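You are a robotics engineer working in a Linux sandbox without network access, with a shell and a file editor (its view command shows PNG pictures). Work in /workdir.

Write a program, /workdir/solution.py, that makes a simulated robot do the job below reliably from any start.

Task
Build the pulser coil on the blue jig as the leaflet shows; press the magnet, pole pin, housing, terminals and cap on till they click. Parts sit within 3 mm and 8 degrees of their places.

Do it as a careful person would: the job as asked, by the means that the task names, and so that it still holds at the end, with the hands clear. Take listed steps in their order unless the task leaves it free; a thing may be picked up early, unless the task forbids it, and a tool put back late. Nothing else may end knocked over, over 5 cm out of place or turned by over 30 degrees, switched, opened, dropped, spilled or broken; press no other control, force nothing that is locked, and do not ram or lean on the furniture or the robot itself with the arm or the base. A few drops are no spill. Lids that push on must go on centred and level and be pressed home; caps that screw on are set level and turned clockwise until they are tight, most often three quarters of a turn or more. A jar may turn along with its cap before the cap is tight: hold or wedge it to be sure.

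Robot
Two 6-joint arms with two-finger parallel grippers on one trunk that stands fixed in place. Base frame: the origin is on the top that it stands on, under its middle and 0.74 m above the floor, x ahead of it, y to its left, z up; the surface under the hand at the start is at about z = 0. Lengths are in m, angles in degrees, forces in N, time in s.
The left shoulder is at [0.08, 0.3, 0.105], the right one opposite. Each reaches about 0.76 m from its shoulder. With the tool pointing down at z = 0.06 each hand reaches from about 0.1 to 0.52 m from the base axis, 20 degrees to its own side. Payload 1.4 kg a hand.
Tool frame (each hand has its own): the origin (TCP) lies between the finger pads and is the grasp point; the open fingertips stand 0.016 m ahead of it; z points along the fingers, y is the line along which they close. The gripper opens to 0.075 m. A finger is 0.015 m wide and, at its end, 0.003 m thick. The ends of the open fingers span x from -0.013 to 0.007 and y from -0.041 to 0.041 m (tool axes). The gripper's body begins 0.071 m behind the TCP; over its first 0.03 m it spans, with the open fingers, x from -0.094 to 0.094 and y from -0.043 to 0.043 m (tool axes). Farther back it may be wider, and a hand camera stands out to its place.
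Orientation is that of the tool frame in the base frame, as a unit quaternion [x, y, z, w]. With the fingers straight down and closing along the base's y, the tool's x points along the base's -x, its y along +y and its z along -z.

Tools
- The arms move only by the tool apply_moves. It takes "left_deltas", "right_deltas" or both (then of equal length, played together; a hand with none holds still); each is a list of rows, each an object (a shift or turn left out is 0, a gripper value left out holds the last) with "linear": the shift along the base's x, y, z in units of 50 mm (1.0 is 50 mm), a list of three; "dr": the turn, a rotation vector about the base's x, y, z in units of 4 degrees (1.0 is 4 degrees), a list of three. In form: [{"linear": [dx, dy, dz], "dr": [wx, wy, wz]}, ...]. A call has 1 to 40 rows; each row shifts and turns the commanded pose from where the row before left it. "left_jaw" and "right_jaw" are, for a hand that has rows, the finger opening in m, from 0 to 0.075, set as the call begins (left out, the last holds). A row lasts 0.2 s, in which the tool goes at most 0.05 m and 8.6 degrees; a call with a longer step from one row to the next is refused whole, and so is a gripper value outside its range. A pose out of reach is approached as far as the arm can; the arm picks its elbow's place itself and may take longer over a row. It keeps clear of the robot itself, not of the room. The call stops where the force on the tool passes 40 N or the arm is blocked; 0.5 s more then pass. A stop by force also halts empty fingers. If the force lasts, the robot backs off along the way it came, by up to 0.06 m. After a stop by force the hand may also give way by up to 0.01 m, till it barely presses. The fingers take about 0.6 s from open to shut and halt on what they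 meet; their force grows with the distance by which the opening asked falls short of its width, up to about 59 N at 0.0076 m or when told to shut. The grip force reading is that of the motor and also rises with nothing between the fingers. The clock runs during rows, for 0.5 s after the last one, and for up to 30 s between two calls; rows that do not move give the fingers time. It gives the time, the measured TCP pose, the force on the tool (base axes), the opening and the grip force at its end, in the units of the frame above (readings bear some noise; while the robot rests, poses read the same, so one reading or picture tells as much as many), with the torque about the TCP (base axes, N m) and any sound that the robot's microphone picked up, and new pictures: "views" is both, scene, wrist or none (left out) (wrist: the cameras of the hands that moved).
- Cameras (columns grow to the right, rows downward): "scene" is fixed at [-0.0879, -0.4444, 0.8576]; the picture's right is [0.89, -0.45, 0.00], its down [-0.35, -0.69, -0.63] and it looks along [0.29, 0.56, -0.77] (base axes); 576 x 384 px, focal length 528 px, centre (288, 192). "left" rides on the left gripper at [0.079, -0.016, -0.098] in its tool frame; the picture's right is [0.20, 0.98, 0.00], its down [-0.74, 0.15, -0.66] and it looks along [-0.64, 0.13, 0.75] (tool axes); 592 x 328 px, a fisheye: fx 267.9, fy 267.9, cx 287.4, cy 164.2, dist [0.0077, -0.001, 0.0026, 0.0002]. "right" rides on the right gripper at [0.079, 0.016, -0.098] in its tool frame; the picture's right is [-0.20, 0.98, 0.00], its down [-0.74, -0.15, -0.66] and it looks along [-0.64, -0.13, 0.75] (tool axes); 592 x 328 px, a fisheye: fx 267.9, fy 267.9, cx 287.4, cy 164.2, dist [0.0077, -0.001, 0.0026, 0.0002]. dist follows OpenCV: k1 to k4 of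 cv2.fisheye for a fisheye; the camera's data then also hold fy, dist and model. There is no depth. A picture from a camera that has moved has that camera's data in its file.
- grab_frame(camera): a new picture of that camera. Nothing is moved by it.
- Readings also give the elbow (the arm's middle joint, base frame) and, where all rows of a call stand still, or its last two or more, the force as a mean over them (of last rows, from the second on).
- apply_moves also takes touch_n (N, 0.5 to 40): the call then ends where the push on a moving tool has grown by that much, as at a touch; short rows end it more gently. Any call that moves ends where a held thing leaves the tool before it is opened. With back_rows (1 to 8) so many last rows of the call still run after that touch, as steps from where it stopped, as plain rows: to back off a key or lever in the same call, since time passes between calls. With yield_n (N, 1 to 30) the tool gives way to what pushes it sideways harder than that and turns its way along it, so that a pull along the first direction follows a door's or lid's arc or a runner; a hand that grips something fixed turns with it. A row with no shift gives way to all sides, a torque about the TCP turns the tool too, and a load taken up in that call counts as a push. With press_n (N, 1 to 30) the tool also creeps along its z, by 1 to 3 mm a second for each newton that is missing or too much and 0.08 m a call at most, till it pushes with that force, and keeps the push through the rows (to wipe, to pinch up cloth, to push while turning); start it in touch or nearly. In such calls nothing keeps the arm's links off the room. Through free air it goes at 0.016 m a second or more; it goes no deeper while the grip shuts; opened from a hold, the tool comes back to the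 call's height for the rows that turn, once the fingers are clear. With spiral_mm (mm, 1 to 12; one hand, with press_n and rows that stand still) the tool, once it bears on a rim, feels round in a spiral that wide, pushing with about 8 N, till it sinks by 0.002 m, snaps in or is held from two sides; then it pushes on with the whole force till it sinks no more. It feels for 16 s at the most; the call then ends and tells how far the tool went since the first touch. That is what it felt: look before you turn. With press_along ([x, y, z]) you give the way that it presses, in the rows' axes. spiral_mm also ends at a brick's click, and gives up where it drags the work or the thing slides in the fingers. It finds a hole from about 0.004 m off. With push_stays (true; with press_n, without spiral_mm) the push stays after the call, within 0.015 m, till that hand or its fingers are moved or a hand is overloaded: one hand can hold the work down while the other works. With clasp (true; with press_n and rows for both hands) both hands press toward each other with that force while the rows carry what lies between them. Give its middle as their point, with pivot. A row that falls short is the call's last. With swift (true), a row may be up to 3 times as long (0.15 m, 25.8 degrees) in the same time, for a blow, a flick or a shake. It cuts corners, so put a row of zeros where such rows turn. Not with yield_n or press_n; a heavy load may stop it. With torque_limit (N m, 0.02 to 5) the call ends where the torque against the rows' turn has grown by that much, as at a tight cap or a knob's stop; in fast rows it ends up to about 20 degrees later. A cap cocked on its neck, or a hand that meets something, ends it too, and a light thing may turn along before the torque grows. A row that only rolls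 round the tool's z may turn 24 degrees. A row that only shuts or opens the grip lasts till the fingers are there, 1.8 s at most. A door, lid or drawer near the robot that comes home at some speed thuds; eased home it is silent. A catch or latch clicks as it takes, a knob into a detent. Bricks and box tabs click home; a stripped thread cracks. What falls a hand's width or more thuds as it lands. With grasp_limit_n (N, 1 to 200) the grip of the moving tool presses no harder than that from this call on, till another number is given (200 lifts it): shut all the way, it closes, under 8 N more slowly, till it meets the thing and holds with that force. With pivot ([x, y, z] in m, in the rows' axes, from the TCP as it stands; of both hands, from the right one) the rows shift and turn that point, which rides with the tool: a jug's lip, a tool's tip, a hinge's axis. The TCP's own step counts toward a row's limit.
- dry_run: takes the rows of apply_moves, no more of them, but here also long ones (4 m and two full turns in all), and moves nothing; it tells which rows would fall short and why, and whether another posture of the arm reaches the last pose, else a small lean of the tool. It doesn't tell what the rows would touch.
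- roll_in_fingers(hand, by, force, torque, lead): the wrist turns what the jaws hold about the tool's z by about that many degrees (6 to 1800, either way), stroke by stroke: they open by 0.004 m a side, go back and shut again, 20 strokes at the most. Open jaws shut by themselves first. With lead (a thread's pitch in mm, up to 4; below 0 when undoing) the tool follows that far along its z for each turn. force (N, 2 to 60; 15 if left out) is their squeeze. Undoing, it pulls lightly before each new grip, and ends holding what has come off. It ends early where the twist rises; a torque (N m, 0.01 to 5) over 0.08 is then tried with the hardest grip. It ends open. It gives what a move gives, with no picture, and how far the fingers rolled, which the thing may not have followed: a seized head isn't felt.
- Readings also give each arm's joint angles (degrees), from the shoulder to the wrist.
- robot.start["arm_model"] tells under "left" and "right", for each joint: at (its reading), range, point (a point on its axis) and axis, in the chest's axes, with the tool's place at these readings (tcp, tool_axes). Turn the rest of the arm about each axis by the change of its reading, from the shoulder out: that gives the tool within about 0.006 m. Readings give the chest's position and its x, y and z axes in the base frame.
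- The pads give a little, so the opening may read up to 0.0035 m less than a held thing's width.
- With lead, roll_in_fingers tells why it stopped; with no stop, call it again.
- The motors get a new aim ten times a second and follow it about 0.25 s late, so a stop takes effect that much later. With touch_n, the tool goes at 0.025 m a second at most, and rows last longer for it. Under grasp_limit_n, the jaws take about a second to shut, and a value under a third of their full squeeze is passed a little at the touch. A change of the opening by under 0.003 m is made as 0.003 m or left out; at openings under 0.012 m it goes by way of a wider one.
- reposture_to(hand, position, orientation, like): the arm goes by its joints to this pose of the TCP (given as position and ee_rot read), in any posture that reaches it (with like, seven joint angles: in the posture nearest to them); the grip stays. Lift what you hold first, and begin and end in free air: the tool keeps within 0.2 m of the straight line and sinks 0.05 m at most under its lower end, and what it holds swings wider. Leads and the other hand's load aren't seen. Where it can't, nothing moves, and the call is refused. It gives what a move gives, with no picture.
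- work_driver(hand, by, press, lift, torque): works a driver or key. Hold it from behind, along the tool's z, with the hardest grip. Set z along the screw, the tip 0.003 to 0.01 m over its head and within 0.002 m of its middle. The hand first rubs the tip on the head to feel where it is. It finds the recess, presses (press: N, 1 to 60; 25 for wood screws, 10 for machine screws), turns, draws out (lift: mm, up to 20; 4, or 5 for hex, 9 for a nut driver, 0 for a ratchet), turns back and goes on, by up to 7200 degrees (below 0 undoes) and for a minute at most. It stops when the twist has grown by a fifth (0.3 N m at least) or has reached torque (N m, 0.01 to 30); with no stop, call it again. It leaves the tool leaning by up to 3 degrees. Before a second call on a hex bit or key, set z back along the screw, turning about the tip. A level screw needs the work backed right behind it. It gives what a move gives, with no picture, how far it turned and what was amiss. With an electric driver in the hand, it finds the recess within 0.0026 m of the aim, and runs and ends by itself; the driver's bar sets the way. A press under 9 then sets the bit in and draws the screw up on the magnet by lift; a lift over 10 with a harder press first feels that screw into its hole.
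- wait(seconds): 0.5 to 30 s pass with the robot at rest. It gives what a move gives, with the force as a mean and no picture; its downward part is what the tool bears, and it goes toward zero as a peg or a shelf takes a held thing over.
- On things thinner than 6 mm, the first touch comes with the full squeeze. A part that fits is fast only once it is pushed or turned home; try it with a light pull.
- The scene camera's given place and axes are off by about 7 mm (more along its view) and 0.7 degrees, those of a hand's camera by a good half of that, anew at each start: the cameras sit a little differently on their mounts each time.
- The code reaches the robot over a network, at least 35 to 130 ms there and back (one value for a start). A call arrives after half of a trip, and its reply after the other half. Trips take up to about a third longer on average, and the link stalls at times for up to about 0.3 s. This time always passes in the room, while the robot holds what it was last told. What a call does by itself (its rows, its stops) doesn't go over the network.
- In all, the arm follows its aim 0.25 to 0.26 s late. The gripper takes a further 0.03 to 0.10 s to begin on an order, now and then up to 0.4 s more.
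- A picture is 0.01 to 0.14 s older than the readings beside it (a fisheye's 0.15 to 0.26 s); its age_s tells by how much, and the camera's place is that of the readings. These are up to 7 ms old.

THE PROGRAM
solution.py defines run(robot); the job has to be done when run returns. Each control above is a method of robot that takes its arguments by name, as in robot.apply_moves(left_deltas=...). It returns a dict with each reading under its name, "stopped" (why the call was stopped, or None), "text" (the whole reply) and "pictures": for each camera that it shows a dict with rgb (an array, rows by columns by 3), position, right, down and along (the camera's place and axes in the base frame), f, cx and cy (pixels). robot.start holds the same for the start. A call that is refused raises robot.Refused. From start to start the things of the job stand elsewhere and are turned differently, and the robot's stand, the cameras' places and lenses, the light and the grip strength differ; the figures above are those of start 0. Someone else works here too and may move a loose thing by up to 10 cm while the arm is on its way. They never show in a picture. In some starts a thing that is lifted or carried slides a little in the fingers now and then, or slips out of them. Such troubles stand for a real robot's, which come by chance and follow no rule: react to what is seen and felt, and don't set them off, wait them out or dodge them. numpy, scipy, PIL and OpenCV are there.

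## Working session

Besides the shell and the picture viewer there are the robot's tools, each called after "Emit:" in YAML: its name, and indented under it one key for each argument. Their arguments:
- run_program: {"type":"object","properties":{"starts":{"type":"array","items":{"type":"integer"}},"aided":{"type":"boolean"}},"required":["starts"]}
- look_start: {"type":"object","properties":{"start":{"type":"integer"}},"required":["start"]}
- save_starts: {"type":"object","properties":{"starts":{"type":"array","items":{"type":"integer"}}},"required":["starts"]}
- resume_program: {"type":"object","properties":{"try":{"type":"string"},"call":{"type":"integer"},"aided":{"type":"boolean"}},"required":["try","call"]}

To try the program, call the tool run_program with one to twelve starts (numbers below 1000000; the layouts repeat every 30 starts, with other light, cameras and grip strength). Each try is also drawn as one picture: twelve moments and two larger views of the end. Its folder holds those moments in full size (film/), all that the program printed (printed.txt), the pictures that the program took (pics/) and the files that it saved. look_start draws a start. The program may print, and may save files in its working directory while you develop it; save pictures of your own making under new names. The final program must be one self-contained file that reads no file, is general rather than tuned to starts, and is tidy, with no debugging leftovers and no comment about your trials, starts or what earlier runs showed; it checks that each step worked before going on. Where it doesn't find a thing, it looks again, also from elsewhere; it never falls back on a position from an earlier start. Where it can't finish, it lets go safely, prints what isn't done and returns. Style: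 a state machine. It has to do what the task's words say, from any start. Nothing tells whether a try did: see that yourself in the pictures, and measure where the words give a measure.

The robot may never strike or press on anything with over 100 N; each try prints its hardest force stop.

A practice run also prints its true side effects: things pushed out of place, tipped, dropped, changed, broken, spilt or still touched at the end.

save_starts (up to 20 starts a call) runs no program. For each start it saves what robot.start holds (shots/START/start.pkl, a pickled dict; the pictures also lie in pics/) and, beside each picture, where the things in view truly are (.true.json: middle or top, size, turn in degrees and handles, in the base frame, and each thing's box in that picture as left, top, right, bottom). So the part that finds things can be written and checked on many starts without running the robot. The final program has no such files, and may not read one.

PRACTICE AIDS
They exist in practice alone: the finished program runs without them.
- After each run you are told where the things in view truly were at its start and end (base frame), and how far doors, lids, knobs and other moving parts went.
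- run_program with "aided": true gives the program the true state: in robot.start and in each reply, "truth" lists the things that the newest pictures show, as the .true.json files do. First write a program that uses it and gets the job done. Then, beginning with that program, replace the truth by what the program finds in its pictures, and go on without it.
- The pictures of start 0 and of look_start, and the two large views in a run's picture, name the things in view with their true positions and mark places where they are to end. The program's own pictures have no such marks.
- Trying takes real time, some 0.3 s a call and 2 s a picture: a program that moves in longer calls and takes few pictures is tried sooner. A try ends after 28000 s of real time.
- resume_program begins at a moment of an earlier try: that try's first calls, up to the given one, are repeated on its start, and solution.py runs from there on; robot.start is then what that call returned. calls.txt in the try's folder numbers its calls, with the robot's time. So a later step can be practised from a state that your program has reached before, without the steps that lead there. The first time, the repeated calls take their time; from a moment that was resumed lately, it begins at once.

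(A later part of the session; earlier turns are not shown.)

Emit:
run_program:
  starts: [22,24]
  aided: true

```text
start 22: the program ran to its end; ended at 243 s after 231 calls; force stops 0; side effects: none; picture: runs/007_start22/film.png
truly, at the start (base frame, m): coil bracket middle [0.403, -0.084, 0.006], turned 95.0 degrees; wound bobbin middle [0.151, 0.193, 0.007], turned -13.0 degrees; round magnet middle [0.439, 0.048, 0.005], turned 6.0 degrees; pole pin middle [0.387, 0.115, 0.022], turned -32.0 degrees; coil housing middle [0.404, 0.007, 0.015], turned -178.0 degrees; green terminal middle [0.183, 0.038, 0.013], turned -131.0 degrees; green terminal middle [0.275, 0.043, 0.013], turned -25.0 degrees; red pole cap middle [0.15, -0.137, 0.006], turned -49.0 degrees; yellow plug middle [0.351, 0.282, 0.007], turned -90.0 degrees; yellow plug middle [0.351, 0.338, 0.007], turned -90.0 degrees; white plug middle [0.351, 0.402, 0.007], turned -90.0 degrees; short parts board middle [0.29, -0.21, 0.009], turned -90.0 degrees; yellow lead middle [0.235, 0.31, 0.003]; white plug middle [0.351, 0.458, 0.007], turned -90.0 degrees; long parts board middle [0.294, 0.14, 0.005], turned -92.0 degrees; white lead middle [0.235, 0.43, 0.003]
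truly, at the end (base frame, m): coil bracket middle [0.29, -0.04, 0.022], turned 90.0 degrees; wound bobbin middle [0.151, 0.193, 0.007], turned -13.0 degrees; round magnet middle [0.29, -0.04, 0.028], turned 0.0 degrees; pole pin middle [0.29, -0.04, 0.046], turned -91.0 degrees; coil housing middle [0.407, 0.005, 0.015], turned -179.0 degrees; green terminal middle [0.183, 0.038, 0.013], turned -131.0 degrees; green terminal middle [0.275, 0.043, 0.013], turned -25.0 degrees; red pole cap middle [0.15, -0.137, 0.006], turned -49.0 degrees; long parts board middle [0.294, 0.14, 0.005], turned -92.0 degrees; yellow lead middle [0.235, 0.31, 0.003]; short parts board middle [0.29, -0.21, 0.009], turned -90.0 degrees; yellow plug middle [0.351, 0.282, 0.007], turned -90.0 degrees; yellow plug middle [0.351, 0.338, 0.007], turned -90.0 degrees; white lead middle [0.235, 0.43, 0.003]; white plug middle [0.351, 0.402, 0.007], turned -90.0 degrees; white plug middle [0.351, 0.458, 0.007], turned -90.0 degrees
bracket right 0 clicks 0 [ 0.   0.   5.1  0.7 -0.8 -0.2]
magnet left 0 clicks 0 [ 0.1  0.3 -0.1 -0.1 -0.  -0.1]
pole pin left 0 clicks 0 [-1.7  1.8 -1.9 -1.  -0.1  0. ]
e 897, in body
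    arm.move([shifted(part.pose() @ G, UP * .005)], pace=.01)
    ~~~~~~~~^^^^^^^^^^^^^^^^^^^^^^^^^^^^^^^^^^^^^^^^^^^^^^^^^
  File "solution.py", line 677, in move
    raise Setback(f"the {self.name} arm was stopped on its way")
<run_path>.Setback: the left arm was stopped on its way

start 24: the program ran to its end; ended at 167 s after 158 calls; force stops 0; side effects: none; picture: runs/007_start24/film.png
truly, at the start (base frame, m): coil bracket middle [0.279, 0.143, 0.015], turned 18.0 degrees; wound bobbin middle [0.484, 0.264, 0.007], turned 85.0 degrees; round magnet middle [0.453, 0.033, 0.005], turned -78.0 degrees; pole pin middle [0.203, 0.224, 0.013], turned -116.0 degrees; coil housing middle [0.179, 0.015, 0.015], turned 130.0 degrees; green terminal middle [0.469, 0.116, 0.013], turned -33.0 degrees; green terminal middle [0.427, 0.073, 0.013], turned -178.0 degrees; red pole cap middle [0.482, -0.041, 0.006], turned 67.0 degrees; yellow plug middle [0.401, 0.332, 0.007], turned -90.0 degrees; yellow plug middle [0.401, 0.388, 0.007], turned -90.0 degrees; long parts board middle [0.35, 0.18, 0.005], turned -90.0 degrees; yellow lead middle [0.285, 0.36, 0.003]; white plug middle [0.401, 0.452, 0.007], turned -90.0 degrees; short parts board middle [0.34, -0.16, 0.009], turned -90.0 degrees; white plug middle [0.401, 0.508, 0.007], turned -90.0 degrees; white lead middle [0.285, 0.48, 0.003]
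truly, at the end (base frame, m): coil bracket middle [0.34, 0.01, 0.022], turned -90.0 degrees; wound bobbin middle [0.484, 0.264, 0.007], turned 85.0 degrees; round magnet middle [0.34, 0.01, 0.029], turned 147.0 degrees; pole pin middle [0.203, 0.224, 0.013], turned -116.0 degrees; coil housing middle [0.179, 0.015, 0.015], turned 130.0 degrees; green terminal middle [0.469, 0.116, 0.013], turned -33.0 degrees; green terminal middle [0.427, 0.073, 0.013], turned -178.0 degrees; red pole cap middle [0.482, -0.041, 0.006], turned 67.0 degrees; long parts board middle [0.35, 0.18, 0.005], turned -90.0 degrees; yellow lead middle [0.285, 0.36, 0.003]; short parts board middle [0.34, -0.16, 0.009], turned -90.0 degrees; yellow plug middle [0.401, 0.332, 0.007], turned -90.0 degrees; yellow plug middle [0.401, 0.388, 0.007], turned -90.0 degrees; white lead middle [0.285, 0.48, 0.003]; white plug middle [0.401, 0.452, 0.007], turned -90.0 degrees; white plug middle [0.401, 0.508, 0.007], turned -90.0 degrees
bracket left 0 clicks 0 [ 0.   0.  -1.2  0.8  0.2  0.2]
magnet left 0 clicks 0 [ 0.1 -0.9  0.4  0.1  0.1 -0.1]
e 897, in body
    arm.move([shifted(part.pose() @ G, UP * .005)], pace=.01)
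    ~~~~~~~~^^^^^^^^^^^^^^^^^^^^^^^^^^^^^^^^^^^^^^^^^^^^^^^^^
  File "solution.py", line 677, in move
    raise Setback(f"the {self.name} arm was stopped on its way")
<run_path>.Setback: the left arm was stopped on its way
```

```bash
cd /workdir; ls; wc -l src/* dev/*; ls runs runs/007_start22
```

```text
dev
pics
runs
shots
solution.py
src
start0
tmp
  137 src/a_geometry.py
  260 src/b_vision.py
   78 src/c_things.py
   73 src/d_belief.py
  170 src/e_arm.py
   54 src/f_cell.py
   90 dev/base.py
   34 dev/cam.py
   28 dev/e1.py
   21 dev/e2.py
   92 dev/e3.py
  182 dev/fit.py
   73 dev/hooks.py
   13 dev/ut.py
 1305 total
runs:
003_start14
004_start0
005_start0
005_start22
005_start3
006_start14
006_start21
006_start25
007_start22
007_start24

runs/007_start22:
calls.txt
dbg.txt
film
film.png
log.pkl
pics
printed.txt
shots.pkl
solution.py
```

```bash
cd /workdir; cat src/a_geometry.py src/b_vision.py
```

```text
"""Build the pulser coil on the blue jig.

The leaflet's order is: bracket, magnet, pole pin, bobbin, housing, two terminals, cap.
Every thing is known by its shape. The edges of these shapes are fitted to the pictures, and
one Kalman filter turns the fits into the true places of the hands, the jig and the parts.
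A state machine (class Job, at the end) takes each part from the bench to its seat.
"""
from dataclasses import dataclass
from functools import cached_property, lru_cache
from itertools import product

import cv2
import numpy as np
from scipy.linalg import block_diag
from scipy.spatial import ConvexHull
from scipy.spatial.transform import Rotation

MM = 0.001
DEG = np.pi / 180
AHEAD, ACROSS, UP = np.eye(3)


# ------------------------------------------------------------------------------- geometry

def unit(v):
    return v / np.maximum(np.linalg.norm(v, axis=-1, keepdims=True), 1e-12)


def norm(v):
    return np.linalg.norm(v, axis=-1)


def turn(vector):
    return cv2.Rodrigues(np.array(vector, float))[0]


def turn_vector(matrix):
    return Rotation.from_matrix(matrix).as_rotvec()


def turn_between(a, b):
    """The least turn that takes direction a to direction b, as a rotation vector."""
    axis = np.cross(a, b)
    return unit(axis) * np.arctan2(norm(axis), np.dot(a, b))


def bearing(v):
    return np.arctan2(v[1], v[0])


def pose(position=(0, 0, 0), rotation=np.eye(3)):
    out = np.eye(4)
    out[:3, :3], out[:3, 3] = rotation, position
    return out


def inverse(a):
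    return pose(-a[:3, :3].T @ a[:3, 3], a[:3, :3].T)


def apply(a, points):
    return np.asarray(points) @ a[:3, :3].T + a[:3, 3]


def gap(a, b):
    """The shift and the turn (six numbers) that take pose a to pose b."""
    return np.concatenate([b[:3, 3] - a[:3, 3], turn_vector(b[:3, :3] @ a[:3, :3].T)])


def shifted(a, step):
    """Pose a after a shift (three numbers) or a shift and a turn about its origin (six)."""
    rotation = a[:3, :3] if len(step) == 3 else turn(step[3:]) @ a[:3, :3]
    return pose(a[:3, 3] + step[:3], rotation)


def hand_pose(position, heading, lean=0.0):
    """Fingers down, the camera facing along heading, the fingertips leaning that way by lean."""
    return pose(position, turn(UP * heading) @ turn(ACROSS * (np.pi - lean)))


def spread(shift_mm, turn_deg):
    """Standard deviations of a pose; each argument is one number or three."""
    return np.r_[np.broadcast_to(shift_mm, 3) * MM, np.broadcast_to(turn_deg, 3) * DEG]


class Chain:
    """The kinematics of one arm."""

    MOVING = [0, 1, 3, 4, 5, 6]

    def __init__(self, model, chest):
        at, limits, points, axes = (np.array(model[key], float)[self.MOVING]
                                    for key in ("at", "range", "point", "axis"))
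        self.rest, self.limits = at * DEG, limits * DEG
        self.points, self.axes = points + chest, unit(axes)
        self.foot = self.points[0] * [1, 1, 0]
        self.tool = pose(np.add(model["tcp"], chest),
                         turn(turn_vector(np.transpose(model["tool_axes"]))))

    def links(self, joints):
        frames = [np.eye(4)]
        for point, axis, angle in zip(self.points, self.axes, joints - self.rest):
            rotation = turn(axis * angle)
            frames.append(frames[-1] @ pose(point - rotation @ point, rotation))
        return np.array(frames[1:])

    def forward(self, joints):
        return self.links(joints)[-1] @ self.tool

    def solve(self, goal, seed=None):
        """Joint angles for a tool pose, regardless of the joints' ranges; None if out of reach."""
        if seed is None:
            out = bearing(goal[:3, 3] - self.foot)
            roll = (bearing(goal[:3, 1]) - out + np.pi / 2) % (2 * np.pi) - np.pi
            seed = [out * np.sign(self.axes[0, 2]), *self.rest[1:5], roll * np.sign(self.axes[5, 2])]
        joints = np.array(seed, float)
        for _ in range(16):
            frames = self.links(joints)
            tool = frames[-1] @ self.tool
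            error = gap(tool, goal)
            if np.abs(error).max() < 1e-6:
                return joints
            axes = np.einsum("nij,nj->ni", frames[:, :3, :3], self.axes)
            points = np.einsum("nij,nj->ni", frames[:, :3, :3], self.points) + frames[:, :3, 3]
            rates = np.hstack([np.cross(axes, tool[:3, 3] - points), axes])
            step = np.linalg.solve(rates @ rates.T + 1e-6 * np.eye(6), rates @ error)
            joints += step * min(1, 0.5 / np.abs(step).max())
        return None

    def room(self, joints):
        """How far the joints are from their nearest end; below zero if beyond it."""
        if joints is None:
            return -1.0
        return min((joints - self.limits[:, 0]).min(), (self.limits[:, 1] - joints).min(),
                   (joints[2] - 25 * DEG) / 3)


# --------------------------------------------------------------------- pictures and shapes

RUN = 5  # edge samples that are judged together


class View:
    """One picture, with its lens and the camera's pose."""

    def __init__(self, picture):
        self.rgb = np.asarray(picture["rgb"], np.float32)
        self.focal = np.array([picture["f"], picture.get("fy", picture["f"])])
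        self.centre = np.array([picture["cx"], picture["cy"]]) - 0.5
        self.fisheye = np.r_[picture["dist"][::-1], 1] if picture.get("model") == "fisheye" else None
        axes = np.transpose([picture["right"], picture["down"], picture["along"]])
        self.pose = pose(picture["position"], turn(turn_vector(axes)))
        self.blockers = []

    @cached_property
    def slopes(self):
        return image_slopes(self.rgb, 0.6)

    @cached_property
    def soft_slopes(self):
        return image_slopes(self.rgb, 1.2)

    def pixels(self, local):
        """Pixels of points in the camera's frame."""
        if self.fisheye is None:
            return local[..., :2] / local[..., 2:] * self.focal + self.centre
        off = np.maximum(norm(local[..., :2])[..., None], 1e-9)
        angle = np.arctan2(off, local[..., 2:])
        radius = angle * np.polyval(self.fisheye, angle ** 2)
        return local[..., :2] / off * radius * self.focal + self.centre

    def project(self, points):
        return self.pixels(apply(inverse(self.pose), points))

    def shows(self, pixels):
        inside = ((pixels > 3) & (pixels < np.array(self.rgb.shape[1::-1]) - 4)).all(-1)
        return inside & (self.fisheye is None or norm(pixels - self.centre) < 1.04 * self.focal[0])

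    def rays(self, pixels):
        flat = (np.asarray(pixels, float) - self.centre) / self.focal
        off = np.maximum(norm(flat)[..., None], 1e-9)
        angle = np.arctan(off)
        if self.fisheye is not None:
            for _ in range(4):
                angle = off / np.polyval(self.fisheye, angle ** 2)
        return np.concatenate([flat / off * np.sin(angle), np.cos(angle)], -1) @ self.pose[:3, :3].T

    def on_level(self, pixels, height):
        """Where the rays of these pixels meet a level plane."""
        rays = self.rays(pixels)
        return self.pose[:3, 3] + rays * (height - self.pose[2, 3]) / np.minimum(rays[..., 2:], -0.01)


def image_slopes(image, blur):
    smooth = cv2.GaussianBlur(image, (0, 0), blur)
    return [cv2.Sobel(smooth, -1, dx, 1 - dx, ksize=1) / 2 for dx in (1, 0)]


class Shape:
    """A rigid thing: convex solids and the edges that a camera can see of it. Sizes are in mm,
    heights count from its foot, and its origin lies at half its height."""

    def __init__(self, height=0.0, pitch=2.5):
        self.height, self.pitch = height * MM, pitch
        self.solids = []
        self.points = self.steps = self.outward = np.zeros((0, RUN, 3))
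        self.radius = np.zeros(0)
        self.creased = np.zeros(0, bool)

    def _metres(self, corners):
        return np.asarray(corners, float) * MM - UP * self.height / 2

    def _wire(self, corners, radius, outward, creased=True):
        def runs(a):
            return ((a[1:] + a[:-1]) / 2).reshape(-1, RUN, 3)
        corners = self._metres(corners)
        count = len(corners) // RUN
        self.points = np.r_[self.points, runs(corners)]
        self.steps = np.r_[self.steps, np.diff(corners, axis=0).reshape(-1, RUN, 3)]
        self.outward = np.r_[self.outward, unit(runs(np.broadcast_to(outward, corners.shape)))]
        self.radius = np.r_[self.radius, np.full(count, radius * MM)]
        self.creased = np.r_[self.creased, np.full(count, creased)]
        return self

    def line(self, a, b, radius=0.0, outward=(0, 0, 0), creased=True):
        count = max(1, round(norm(np.subtract(b, a)) / self.pitch))
        return self._wire(np.linspace(a, b, count * RUN + 1), radius, outward, creased)

    def circle(self, width, z, x=0.0, bevel=0.0, facing=1):
        angle = np.linspace(0, 2 * np.pi, max(6, round(np.pi * width / self.pitch)) * RUN + 1)
        out = np.c_[np.cos(angle), np.sin(angle), 0 * angle]
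        return self._wire(out * (width / 2 - bevel) + [x, 0, z - facing * bevel], bevel, out + facing * UP)

    def solid(self, corners):
        planes = ConvexHull(self._metres(corners)).equations
        planes = planes[np.unique(planes.round(6), axis=0, return_index=True)[1]]
        self.solids.append(planes + [0, 0, 0, 0.03 * MM])
        return self

    def block(self, length, width, low, high, x=0.0, bevel=0.0, creased=True):
        signs = np.array(list(product((-1, 1), repeat=3)))
        middle, half = np.array([x, 0, (low + high) / 2]), np.array([length, width, high - low]) / 2
        for p, q in product(signs, signs):
            if (q - p).sum() == 2 and (q >= p).all():
                self.line(middle + p * (half - bevel), middle + q * (half - bevel), bevel, p + q, creased)
        return self.solid(middle + signs * (half - 0.3 * bevel))

    def drum(self, width, low, high, x=0.0, bevel=0.0):
        self.circle(width, low, x, bevel, -1).circle(width, high, x, bevel)
        for side in (-1, 1):
            self.line((x, 0, low + bevel), (x, 0, high - bevel), side * width / 2)
        radius, levels = width / 2 - 0.3 * bevel, (low + 0.3 * bevel, high - 0.3 * bevel)
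        return self.solid([(x + radius * np.cos(a), radius * np.sin(a), z)
                           for a in np.arange(16) * np.pi / 8 for z in levels])

    def contour(self, eye):
        """The edges as seen from eye, and which of them can show at all. A rounded edge shows
        where the line of sight grazes it, or else as a crease."""
        side = unit(np.cross(self.steps, self.points - eye))
        lean = (side * self.outward).sum(-1, keepdims=True)
        crease = (np.abs(lean) < 0.707) & self.outward.any(-1, keepdims=True)
        way = np.where(crease, self.outward, np.where(lean < 0, -side, side))
        return self.points + way * self.radius[:, None, None], self.creased[:, None] | ~crease[..., 0]

    def hides(self, eye, points, margin=0.0):
        hidden = np.zeros(points.shape[:-1], bool)
        for planes in self.solids:
            rate = (points - eye) @ planes[:, :3].T + 1e-12
            cross = (margin - planes[:, :3] @ eye - planes[:, 3]) / rate
            enter = np.where(rate < 0, cross, 0).max(-1)
            hidden |= enter < np.where(rate > 0, cross, 1).min(-1, initial=1)
        return hidden


class Outline:
    """The visible edges of a shape at a place in a camera's frame."""

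    def __init__(self, view, shape, place, blockers):
        eye = inverse(place)[:3, 3]
        points, seen = shape.contour(eye)
        seen &= ~shape.hides(eye, points)
        whole = seen.all(1).sum()
        local = apply(place, points)
        for other, where, margin in blockers:
            back = inverse(where)
            seen[seen] = ~other.hides(back[:3, 3], apply(back, local[seen]), margin)
        at = view.pixels(local)
        keep = (seen & view.shows(at)).all(1)
        self.view, self.points, self.at = view, points[keep], at[keep]
        self.share = keep.sum() / whole
        along = view.pixels(apply(place, self.points + shape.steps[keep] / 100)) - self.at
        self.length = norm(along).sum(1) * 100
        self.normal = unit(along[..., ::-1] * [1, -1]).astype(np.float32)

    def contrast(self, slopes, offsets, method):
        """The colour step across each run of edge samples, at each offset."""
        spots = (self.at[:, :, None] + offsets).astype(np.float32)
        flat = spots.reshape(-1, spots.shape[2], 2)
        total = sum(np.einsum("grsc,gr->gsc",
                              cv2.remap(image, flat, None, method).reshape(*spots.shape[:3], -1),
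                              self.normal[..., k]) for k, image in enumerate(slopes))
        return np.sqrt(np.einsum("gsc,gsc->gs", total, total)) / RUN

    def nearest_edges(self, reach):
        """For each run: how many pixels away the picture has an edge, and how strong it is."""
        far = np.ceil(reach * 2.5 + 0.5)
        steps = np.arange(-far, far + 0.1, 0.5)
        power = self.contrast(self.view.slopes, self.normal[:, :, None] * steps[:, None], cv2.INTER_CUBIC)
        a, b, c = power[:, :-2], power[:, 1:-1], power[:, 2:]
        merit = ((b >= a) & (b > c)) * np.sqrt(b) * np.exp(-0.5 * (steps[1:-1] / reach) ** 2)
        best = np.arange(len(merit)), merit.argmax(1)
        a, b, c, found = a[best], b[best], c[best], merit[best] > 0
        offset = steps[1:-1][best[1]] + 0.25 * (a - c) / np.minimum(a - 2 * b + c, -1e-6)
        return offset * found, b * found

    def rates(self, place, ways):
        """By how many pixels each run moves across itself for each way of moving the shape."""
        moved = np.array([apply(shifted(place, way * 1e-4), self.points) for way in ways])
        return ((self.view.pixels(moved) - self.at) * self.normal).sum(-1).mean(-1).T * 1e4

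    def sweep(self, slopes, shifts):
        """How well the outline lies on edges when it is slid over the picture."""
        power = self.contrast(slopes, shifts, cv2.INTER_LINEAR)
        return self.length @ (power / (power + 6)) / self.length.sum()


@dataclass
class Match:
    """A shape fitted to a picture."""

    place: np.ndarray
    certainty: np.ndarray  # information matrix, in units of the expected spread
    score: float  # share of the visible outline that lies on edges
    share: float  # share of the outline that is visible
    surprise: float  # squared distance from the expected place, in standard deviations

    @property
    def merit(self):
        return self.score - 0.002 * self.surprise


def refine(view, shape, expected, ways, start, blockers, reaches=(2, 1.4, 1, 0.8, 0.8)):
    """Pull a shape's outline onto the nearest edges. The rows of ways span its expected spread."""
    place = start
    for reach in reaches:
        outline = Outline(view, shape, place, blockers)
        if len(outline.at) < 5:
            return None
        offset, power = outline.nearest_edges(reach)
        rates = outline.rates(place, ways)
        off = np.linalg.solve(ways.T, gap(expected, place))
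        crisp = power ** 2 / (power ** 2 + 25)
        step = np.zeros(6)
        for scale in (1.0, 0.8, 0.7):
            agree = crisp / (1 + ((offset - rates @ step) / (scale * reach)) ** 2) ** 1.5
            weight = agree * np.minimum(outline.length / 6, 1.5) / 0.35 ** 2
            certainty = rates.T @ (rates * weight[:, None])
            step = np.linalg.solve(certainty + np.eye(6), rates.T @ (weight * offset) - off)
        place = shifted(place, step @ ways)
    score = outline.length @ agree / outline.length.sum()
    return Match(place, certainty, score, outline.share, ((off + step) ** 2).sum())


def match(view, shape, expected, ways, blockers, slopes=None):
    """Find a shape near where it is expected: slide some likely outlines over the picture and
    refine the best of them. None if it isn't in view."""
    outline = Outline(view, shape, expected, blockers)
    if len(outline.at) < 5:
        return None
    middle = outline.points.mean((0, 1))
    spot = view.pixels(apply(expected, middle))
    slide = np.array([view.pixels(apply(shifted(expected, way * 1e-4), middle)) - spot for way in ways]) * 1e4
    undo = np.linalg.pinv(slide)
    reach = np.clip(3 * norm(slide.T).max(), 3, 50)
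    steps = np.linspace(-reach, reach, 2 * int(min(reach, 8 + reach / 3)) + 1)
    shifts = np.array(list(product(steps, steps)))
    shifts = shifts[norm(shifts) <= reach]

    # The other ways change the outline's form; those that matter are tried in steps.
    reform = np.eye(6) - slide @ undo
    _, sizes, mixes = np.linalg.svd(outline.rates(expected, reform @ ways), full_matrices=False)
    counts = np.minimum(sizes[:3] / np.sqrt(len(outline.at)), (3, 1, 1)).astype(int)
    starts = []
    for amounts in product(*(np.arange(-n, n + 1) * 2 / (n + 0.5) for n in counts)):
        mix = np.array(amounts) @ mixes[:3] @ reform
        outline = Outline(view, shape, shifted(expected, mix @ ways), blockers)
        if len(outline.at) >= 5:
            offs = mix + shifts @ undo
            scores = outline.sweep(slopes or view.soft_slopes, shifts) - 0.002 * (offs ** 2).sum(1)
            starts.append((scores.max(), shifted(expected, offs[scores.argmax()] @ ways)))
    starts = [start for _, start in sorted(starts, key=lambda s: -s[0])[:3]]
    reaches = (3, 2.4) * (len(starts) > 1) + (1.8, 1.4, 1, 0.8, 0.8)
    found = [refine(view, shape, expected, ways, start, blockers, reaches) for start in starts]
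    found.append(refine(view, shape, expected, ways, expected, blockers))
    return max(filter(None, found), key=lambda m: m.merit, default=None)
```

```bash
cd /workdir; cat src/c_things.py src/d_belief.py
```

```text
# ------------------------------------------------------------------------------ the things

JIG_TOP = 16 * MM
BOARD_TOP = 9 * MM
FINGERTIP = np.array([[6.3, 0, 15.0], [-6.9, 0, 14.2]]) * MM  # its two corners, in tool axes


def jig_shape():
    shape = Shape(pitch=4).block(102.4, 62.6, -16, 0, bevel=0.9, creased=False)
    return shape


def bracket_shape():
    shape = Shape(12).block(82, 17.5, 0, 2).block(45.1, 29.1, 2, 7, bevel=0.6)
    shape.drum(20.5, 7, 12).circle(15, 12)
    for end in (-1, 1):
        shape.circle(6.2, 2, end * 34.1).block(7, 23.4, 6.4, 12, end * 16.2, bevel=0.6)
    return shape


@lru_cache(maxsize=32)
def finger_shape(opening):
    """Both fingers in tool axes, at an opening in mm."""
    shape = Shape(pitch=4)
    for side in (-1, 1):
        def corners(*points):
            return [(x, side * (opening / 2 - 0.1 + out), z) for x, out, z in points]
        edge = corners((-41, 1.65, -25), (-6.9, 0, 14.2), (6.3, 0, 15), (6.3, 2.9, 15),
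                       (6.5, 7.6, -12.1), (6.5, 17.6, -36))
        for a, b in zip(edge, edge[1:]):
            shape.line(a, b)
        shape.solid(edge[:5] + corners((6.5, 0, -25), (-30, 7, -12)))
        shape.solid(corners((6.5, 0, -12.1), (6.5, 7.6, -12.1), (-29, 1.7, -12.1), (-29, 7, -12.1),
                            (6.5, 2, -62), (6.5, 28, -62), (-72, 3.5, -62), (-72, 20, -62)))
    return shape.solid(list(product((-94, 7), (-66, 66), (-100, -58))))


@dataclass(frozen=True)
class Kind:
    """A kind of part. Lengths are in m."""

    name: str
    shape: Shape
    size: tuple  # length and width where the fingers hold it
    bare: float  # how much of it stays below the fingertips
    seat: float  # height of its foot above the jig, once it is home
    travel: float  # how far it slides from the rim of its seat until it is home
    clicks: bool

    @property
    def height(self):
        return self.shape.height

    @property
    def round(self):
        return self.size[0] == self.size[1]


def part_kind(name, shape, size, bare, seat, travel, clicks=True):
    return Kind(name, shape, tuple(np.broadcast_to(size, 2) * MM), bare * MM, seat * MM, travel * MM, clicks)


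BRACKET = part_kind("bracket", bracket_shape(), (45, 29), 2.3, 0, 7, clicks=False)
MAGNET = part_kind("magnet", Shape(10).drum(14, 0, 10, bevel=0.6), 14, 5.3, 7, 5)
PIN = part_kind("pole pin", Shape(25).drum(14, 0, 3).drum(6.9, 3, 24).circle(5.1, 25), 7, 9, 17, 0)
BOBBIN = part_kind("bobbin", Shape(13).drum(22, 0, 0.8).drum(19.2, 0.8, 12.2).drum(22, 12.2, 13).circle(7.5, 13),
                   22, 1.5, 20, 22, clicks=False)
HOUSING = part_kind("housing", Shape(30.4).block(45, 29, 0, 30.4).circle(8.1, 30.4)
                    .circle(4.1, 30.4, -15.5).circle(4.1, 30.4, 15.5), (45, 29), 15, 7, 26)
TERMINAL = part_kind("terminal", Shape(25).drum(10.8, 7, 18, bevel=0.5).drum(3.5, 0, 8, bevel=1)
                     .drum(3.3, 17, 25, bevel=1), 11, 9, 30.4, 7)
CAP = part_kind("cap", Shape(12.2).drum(14, 0, 12.2, bevel=0.5), 14, 4, 37.4, 4.6)

# The leaflet's steps: a kind of part, and where it goes along the jig.
STEPS = [(BRACKET, 0), (MAGNET, 0), (PIN, 0), (BOBBIN, 0), (HOUSING, 0),
         (TERMINAL, 15.5 * MM), (TERMINAL, -15.5 * MM), (CAP, 0)]


# ------------------------------------------------------------------- where things truly are

class Belief:
    """A Kalman filter over named groups of six small unknowns."""

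    def __init__(self):
        self.slots, self.scales = {}, {}
        self.mean, self.cov = np.zeros(0), np.zeros((0, 0))

    def __getitem__(self, key):
        return self.mean[self.slots[key]]

    def reset(self, key, scale):
        if key not in self.slots:
            self.slots[key] = np.arange(6) + len(self.mean)
            self.mean, self.cov = np.r_[self.mean, np.zeros(6)], block_diag(self.cov, np.zeros((6, 6)))
        self.scales[key] = scale
        self.fade(key, 0.0)

    def fade(self, key, keep):
        """Forget part of what is known of a group."""
        slot, keep = self.slots[key], np.broadcast_to(keep, 6)
        self.mean[slot] *= keep
        self.cov[slot] *= keep[:, None]
        self.cov[:, slot] *= keep
        self.loosen(key, self.scales[key] * np.sqrt(1 - keep ** 2))

    def loosen(self, key, scale):
        self.cov[self.slots[key], self.slots[key]] += scale ** 2

    def rates(self, where, keys):
        """How the pose where() changes with the unknowns of these groups."""
        now, rates = where(), np.zeros((6, len(self.mean)))
        for index in np.concatenate([self.slots[key] for key in set(keys)]):
            self.mean[index] += 1e-6
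            rates[:, index] = gap(now, where()) * 1e6
            self.mean[index] -= 1e-6
        return rates

    def correct(self, rates, before, after, change):
        """Take in that a quantity with these rates went from covariance before to after."""
        gain = np.linalg.solve(before, rates @ self.cov).T
        self.mean += gain @ change
        self.cov -= gain @ (before - after) @ gain.T
        self.cov = (self.cov + self.cov.T) / 2

    def measure(self, rates, error, scale):
        before = rates @ self.cov @ rates.T + np.diag(np.square(scale))
        self.correct(rates, before, 0 * before, error)


class Thing:
    """Something whose pose is known more or less, in the room or on a carrier."""

    def __init__(self, belief, place, scale, shape=None, carrier=None, kind=None):
        self.belief, self.shape, self.kind = belief, shape, kind
        self.put(place, scale, carrier)

    def put(self, place, scale, carrier=None):
        self.place, self.carrier = place, carrier
        self.belief.reset(self, scale)

    @property
    def keys(self):
        return [self] + (self.carrier.keys if self.carrier else [])

    def local(self):
        return shifted(self.place, self.belief[self])

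    def pose(self):
        return self.carrier.pose() @ self.local() if self.carrier else self.local()
```

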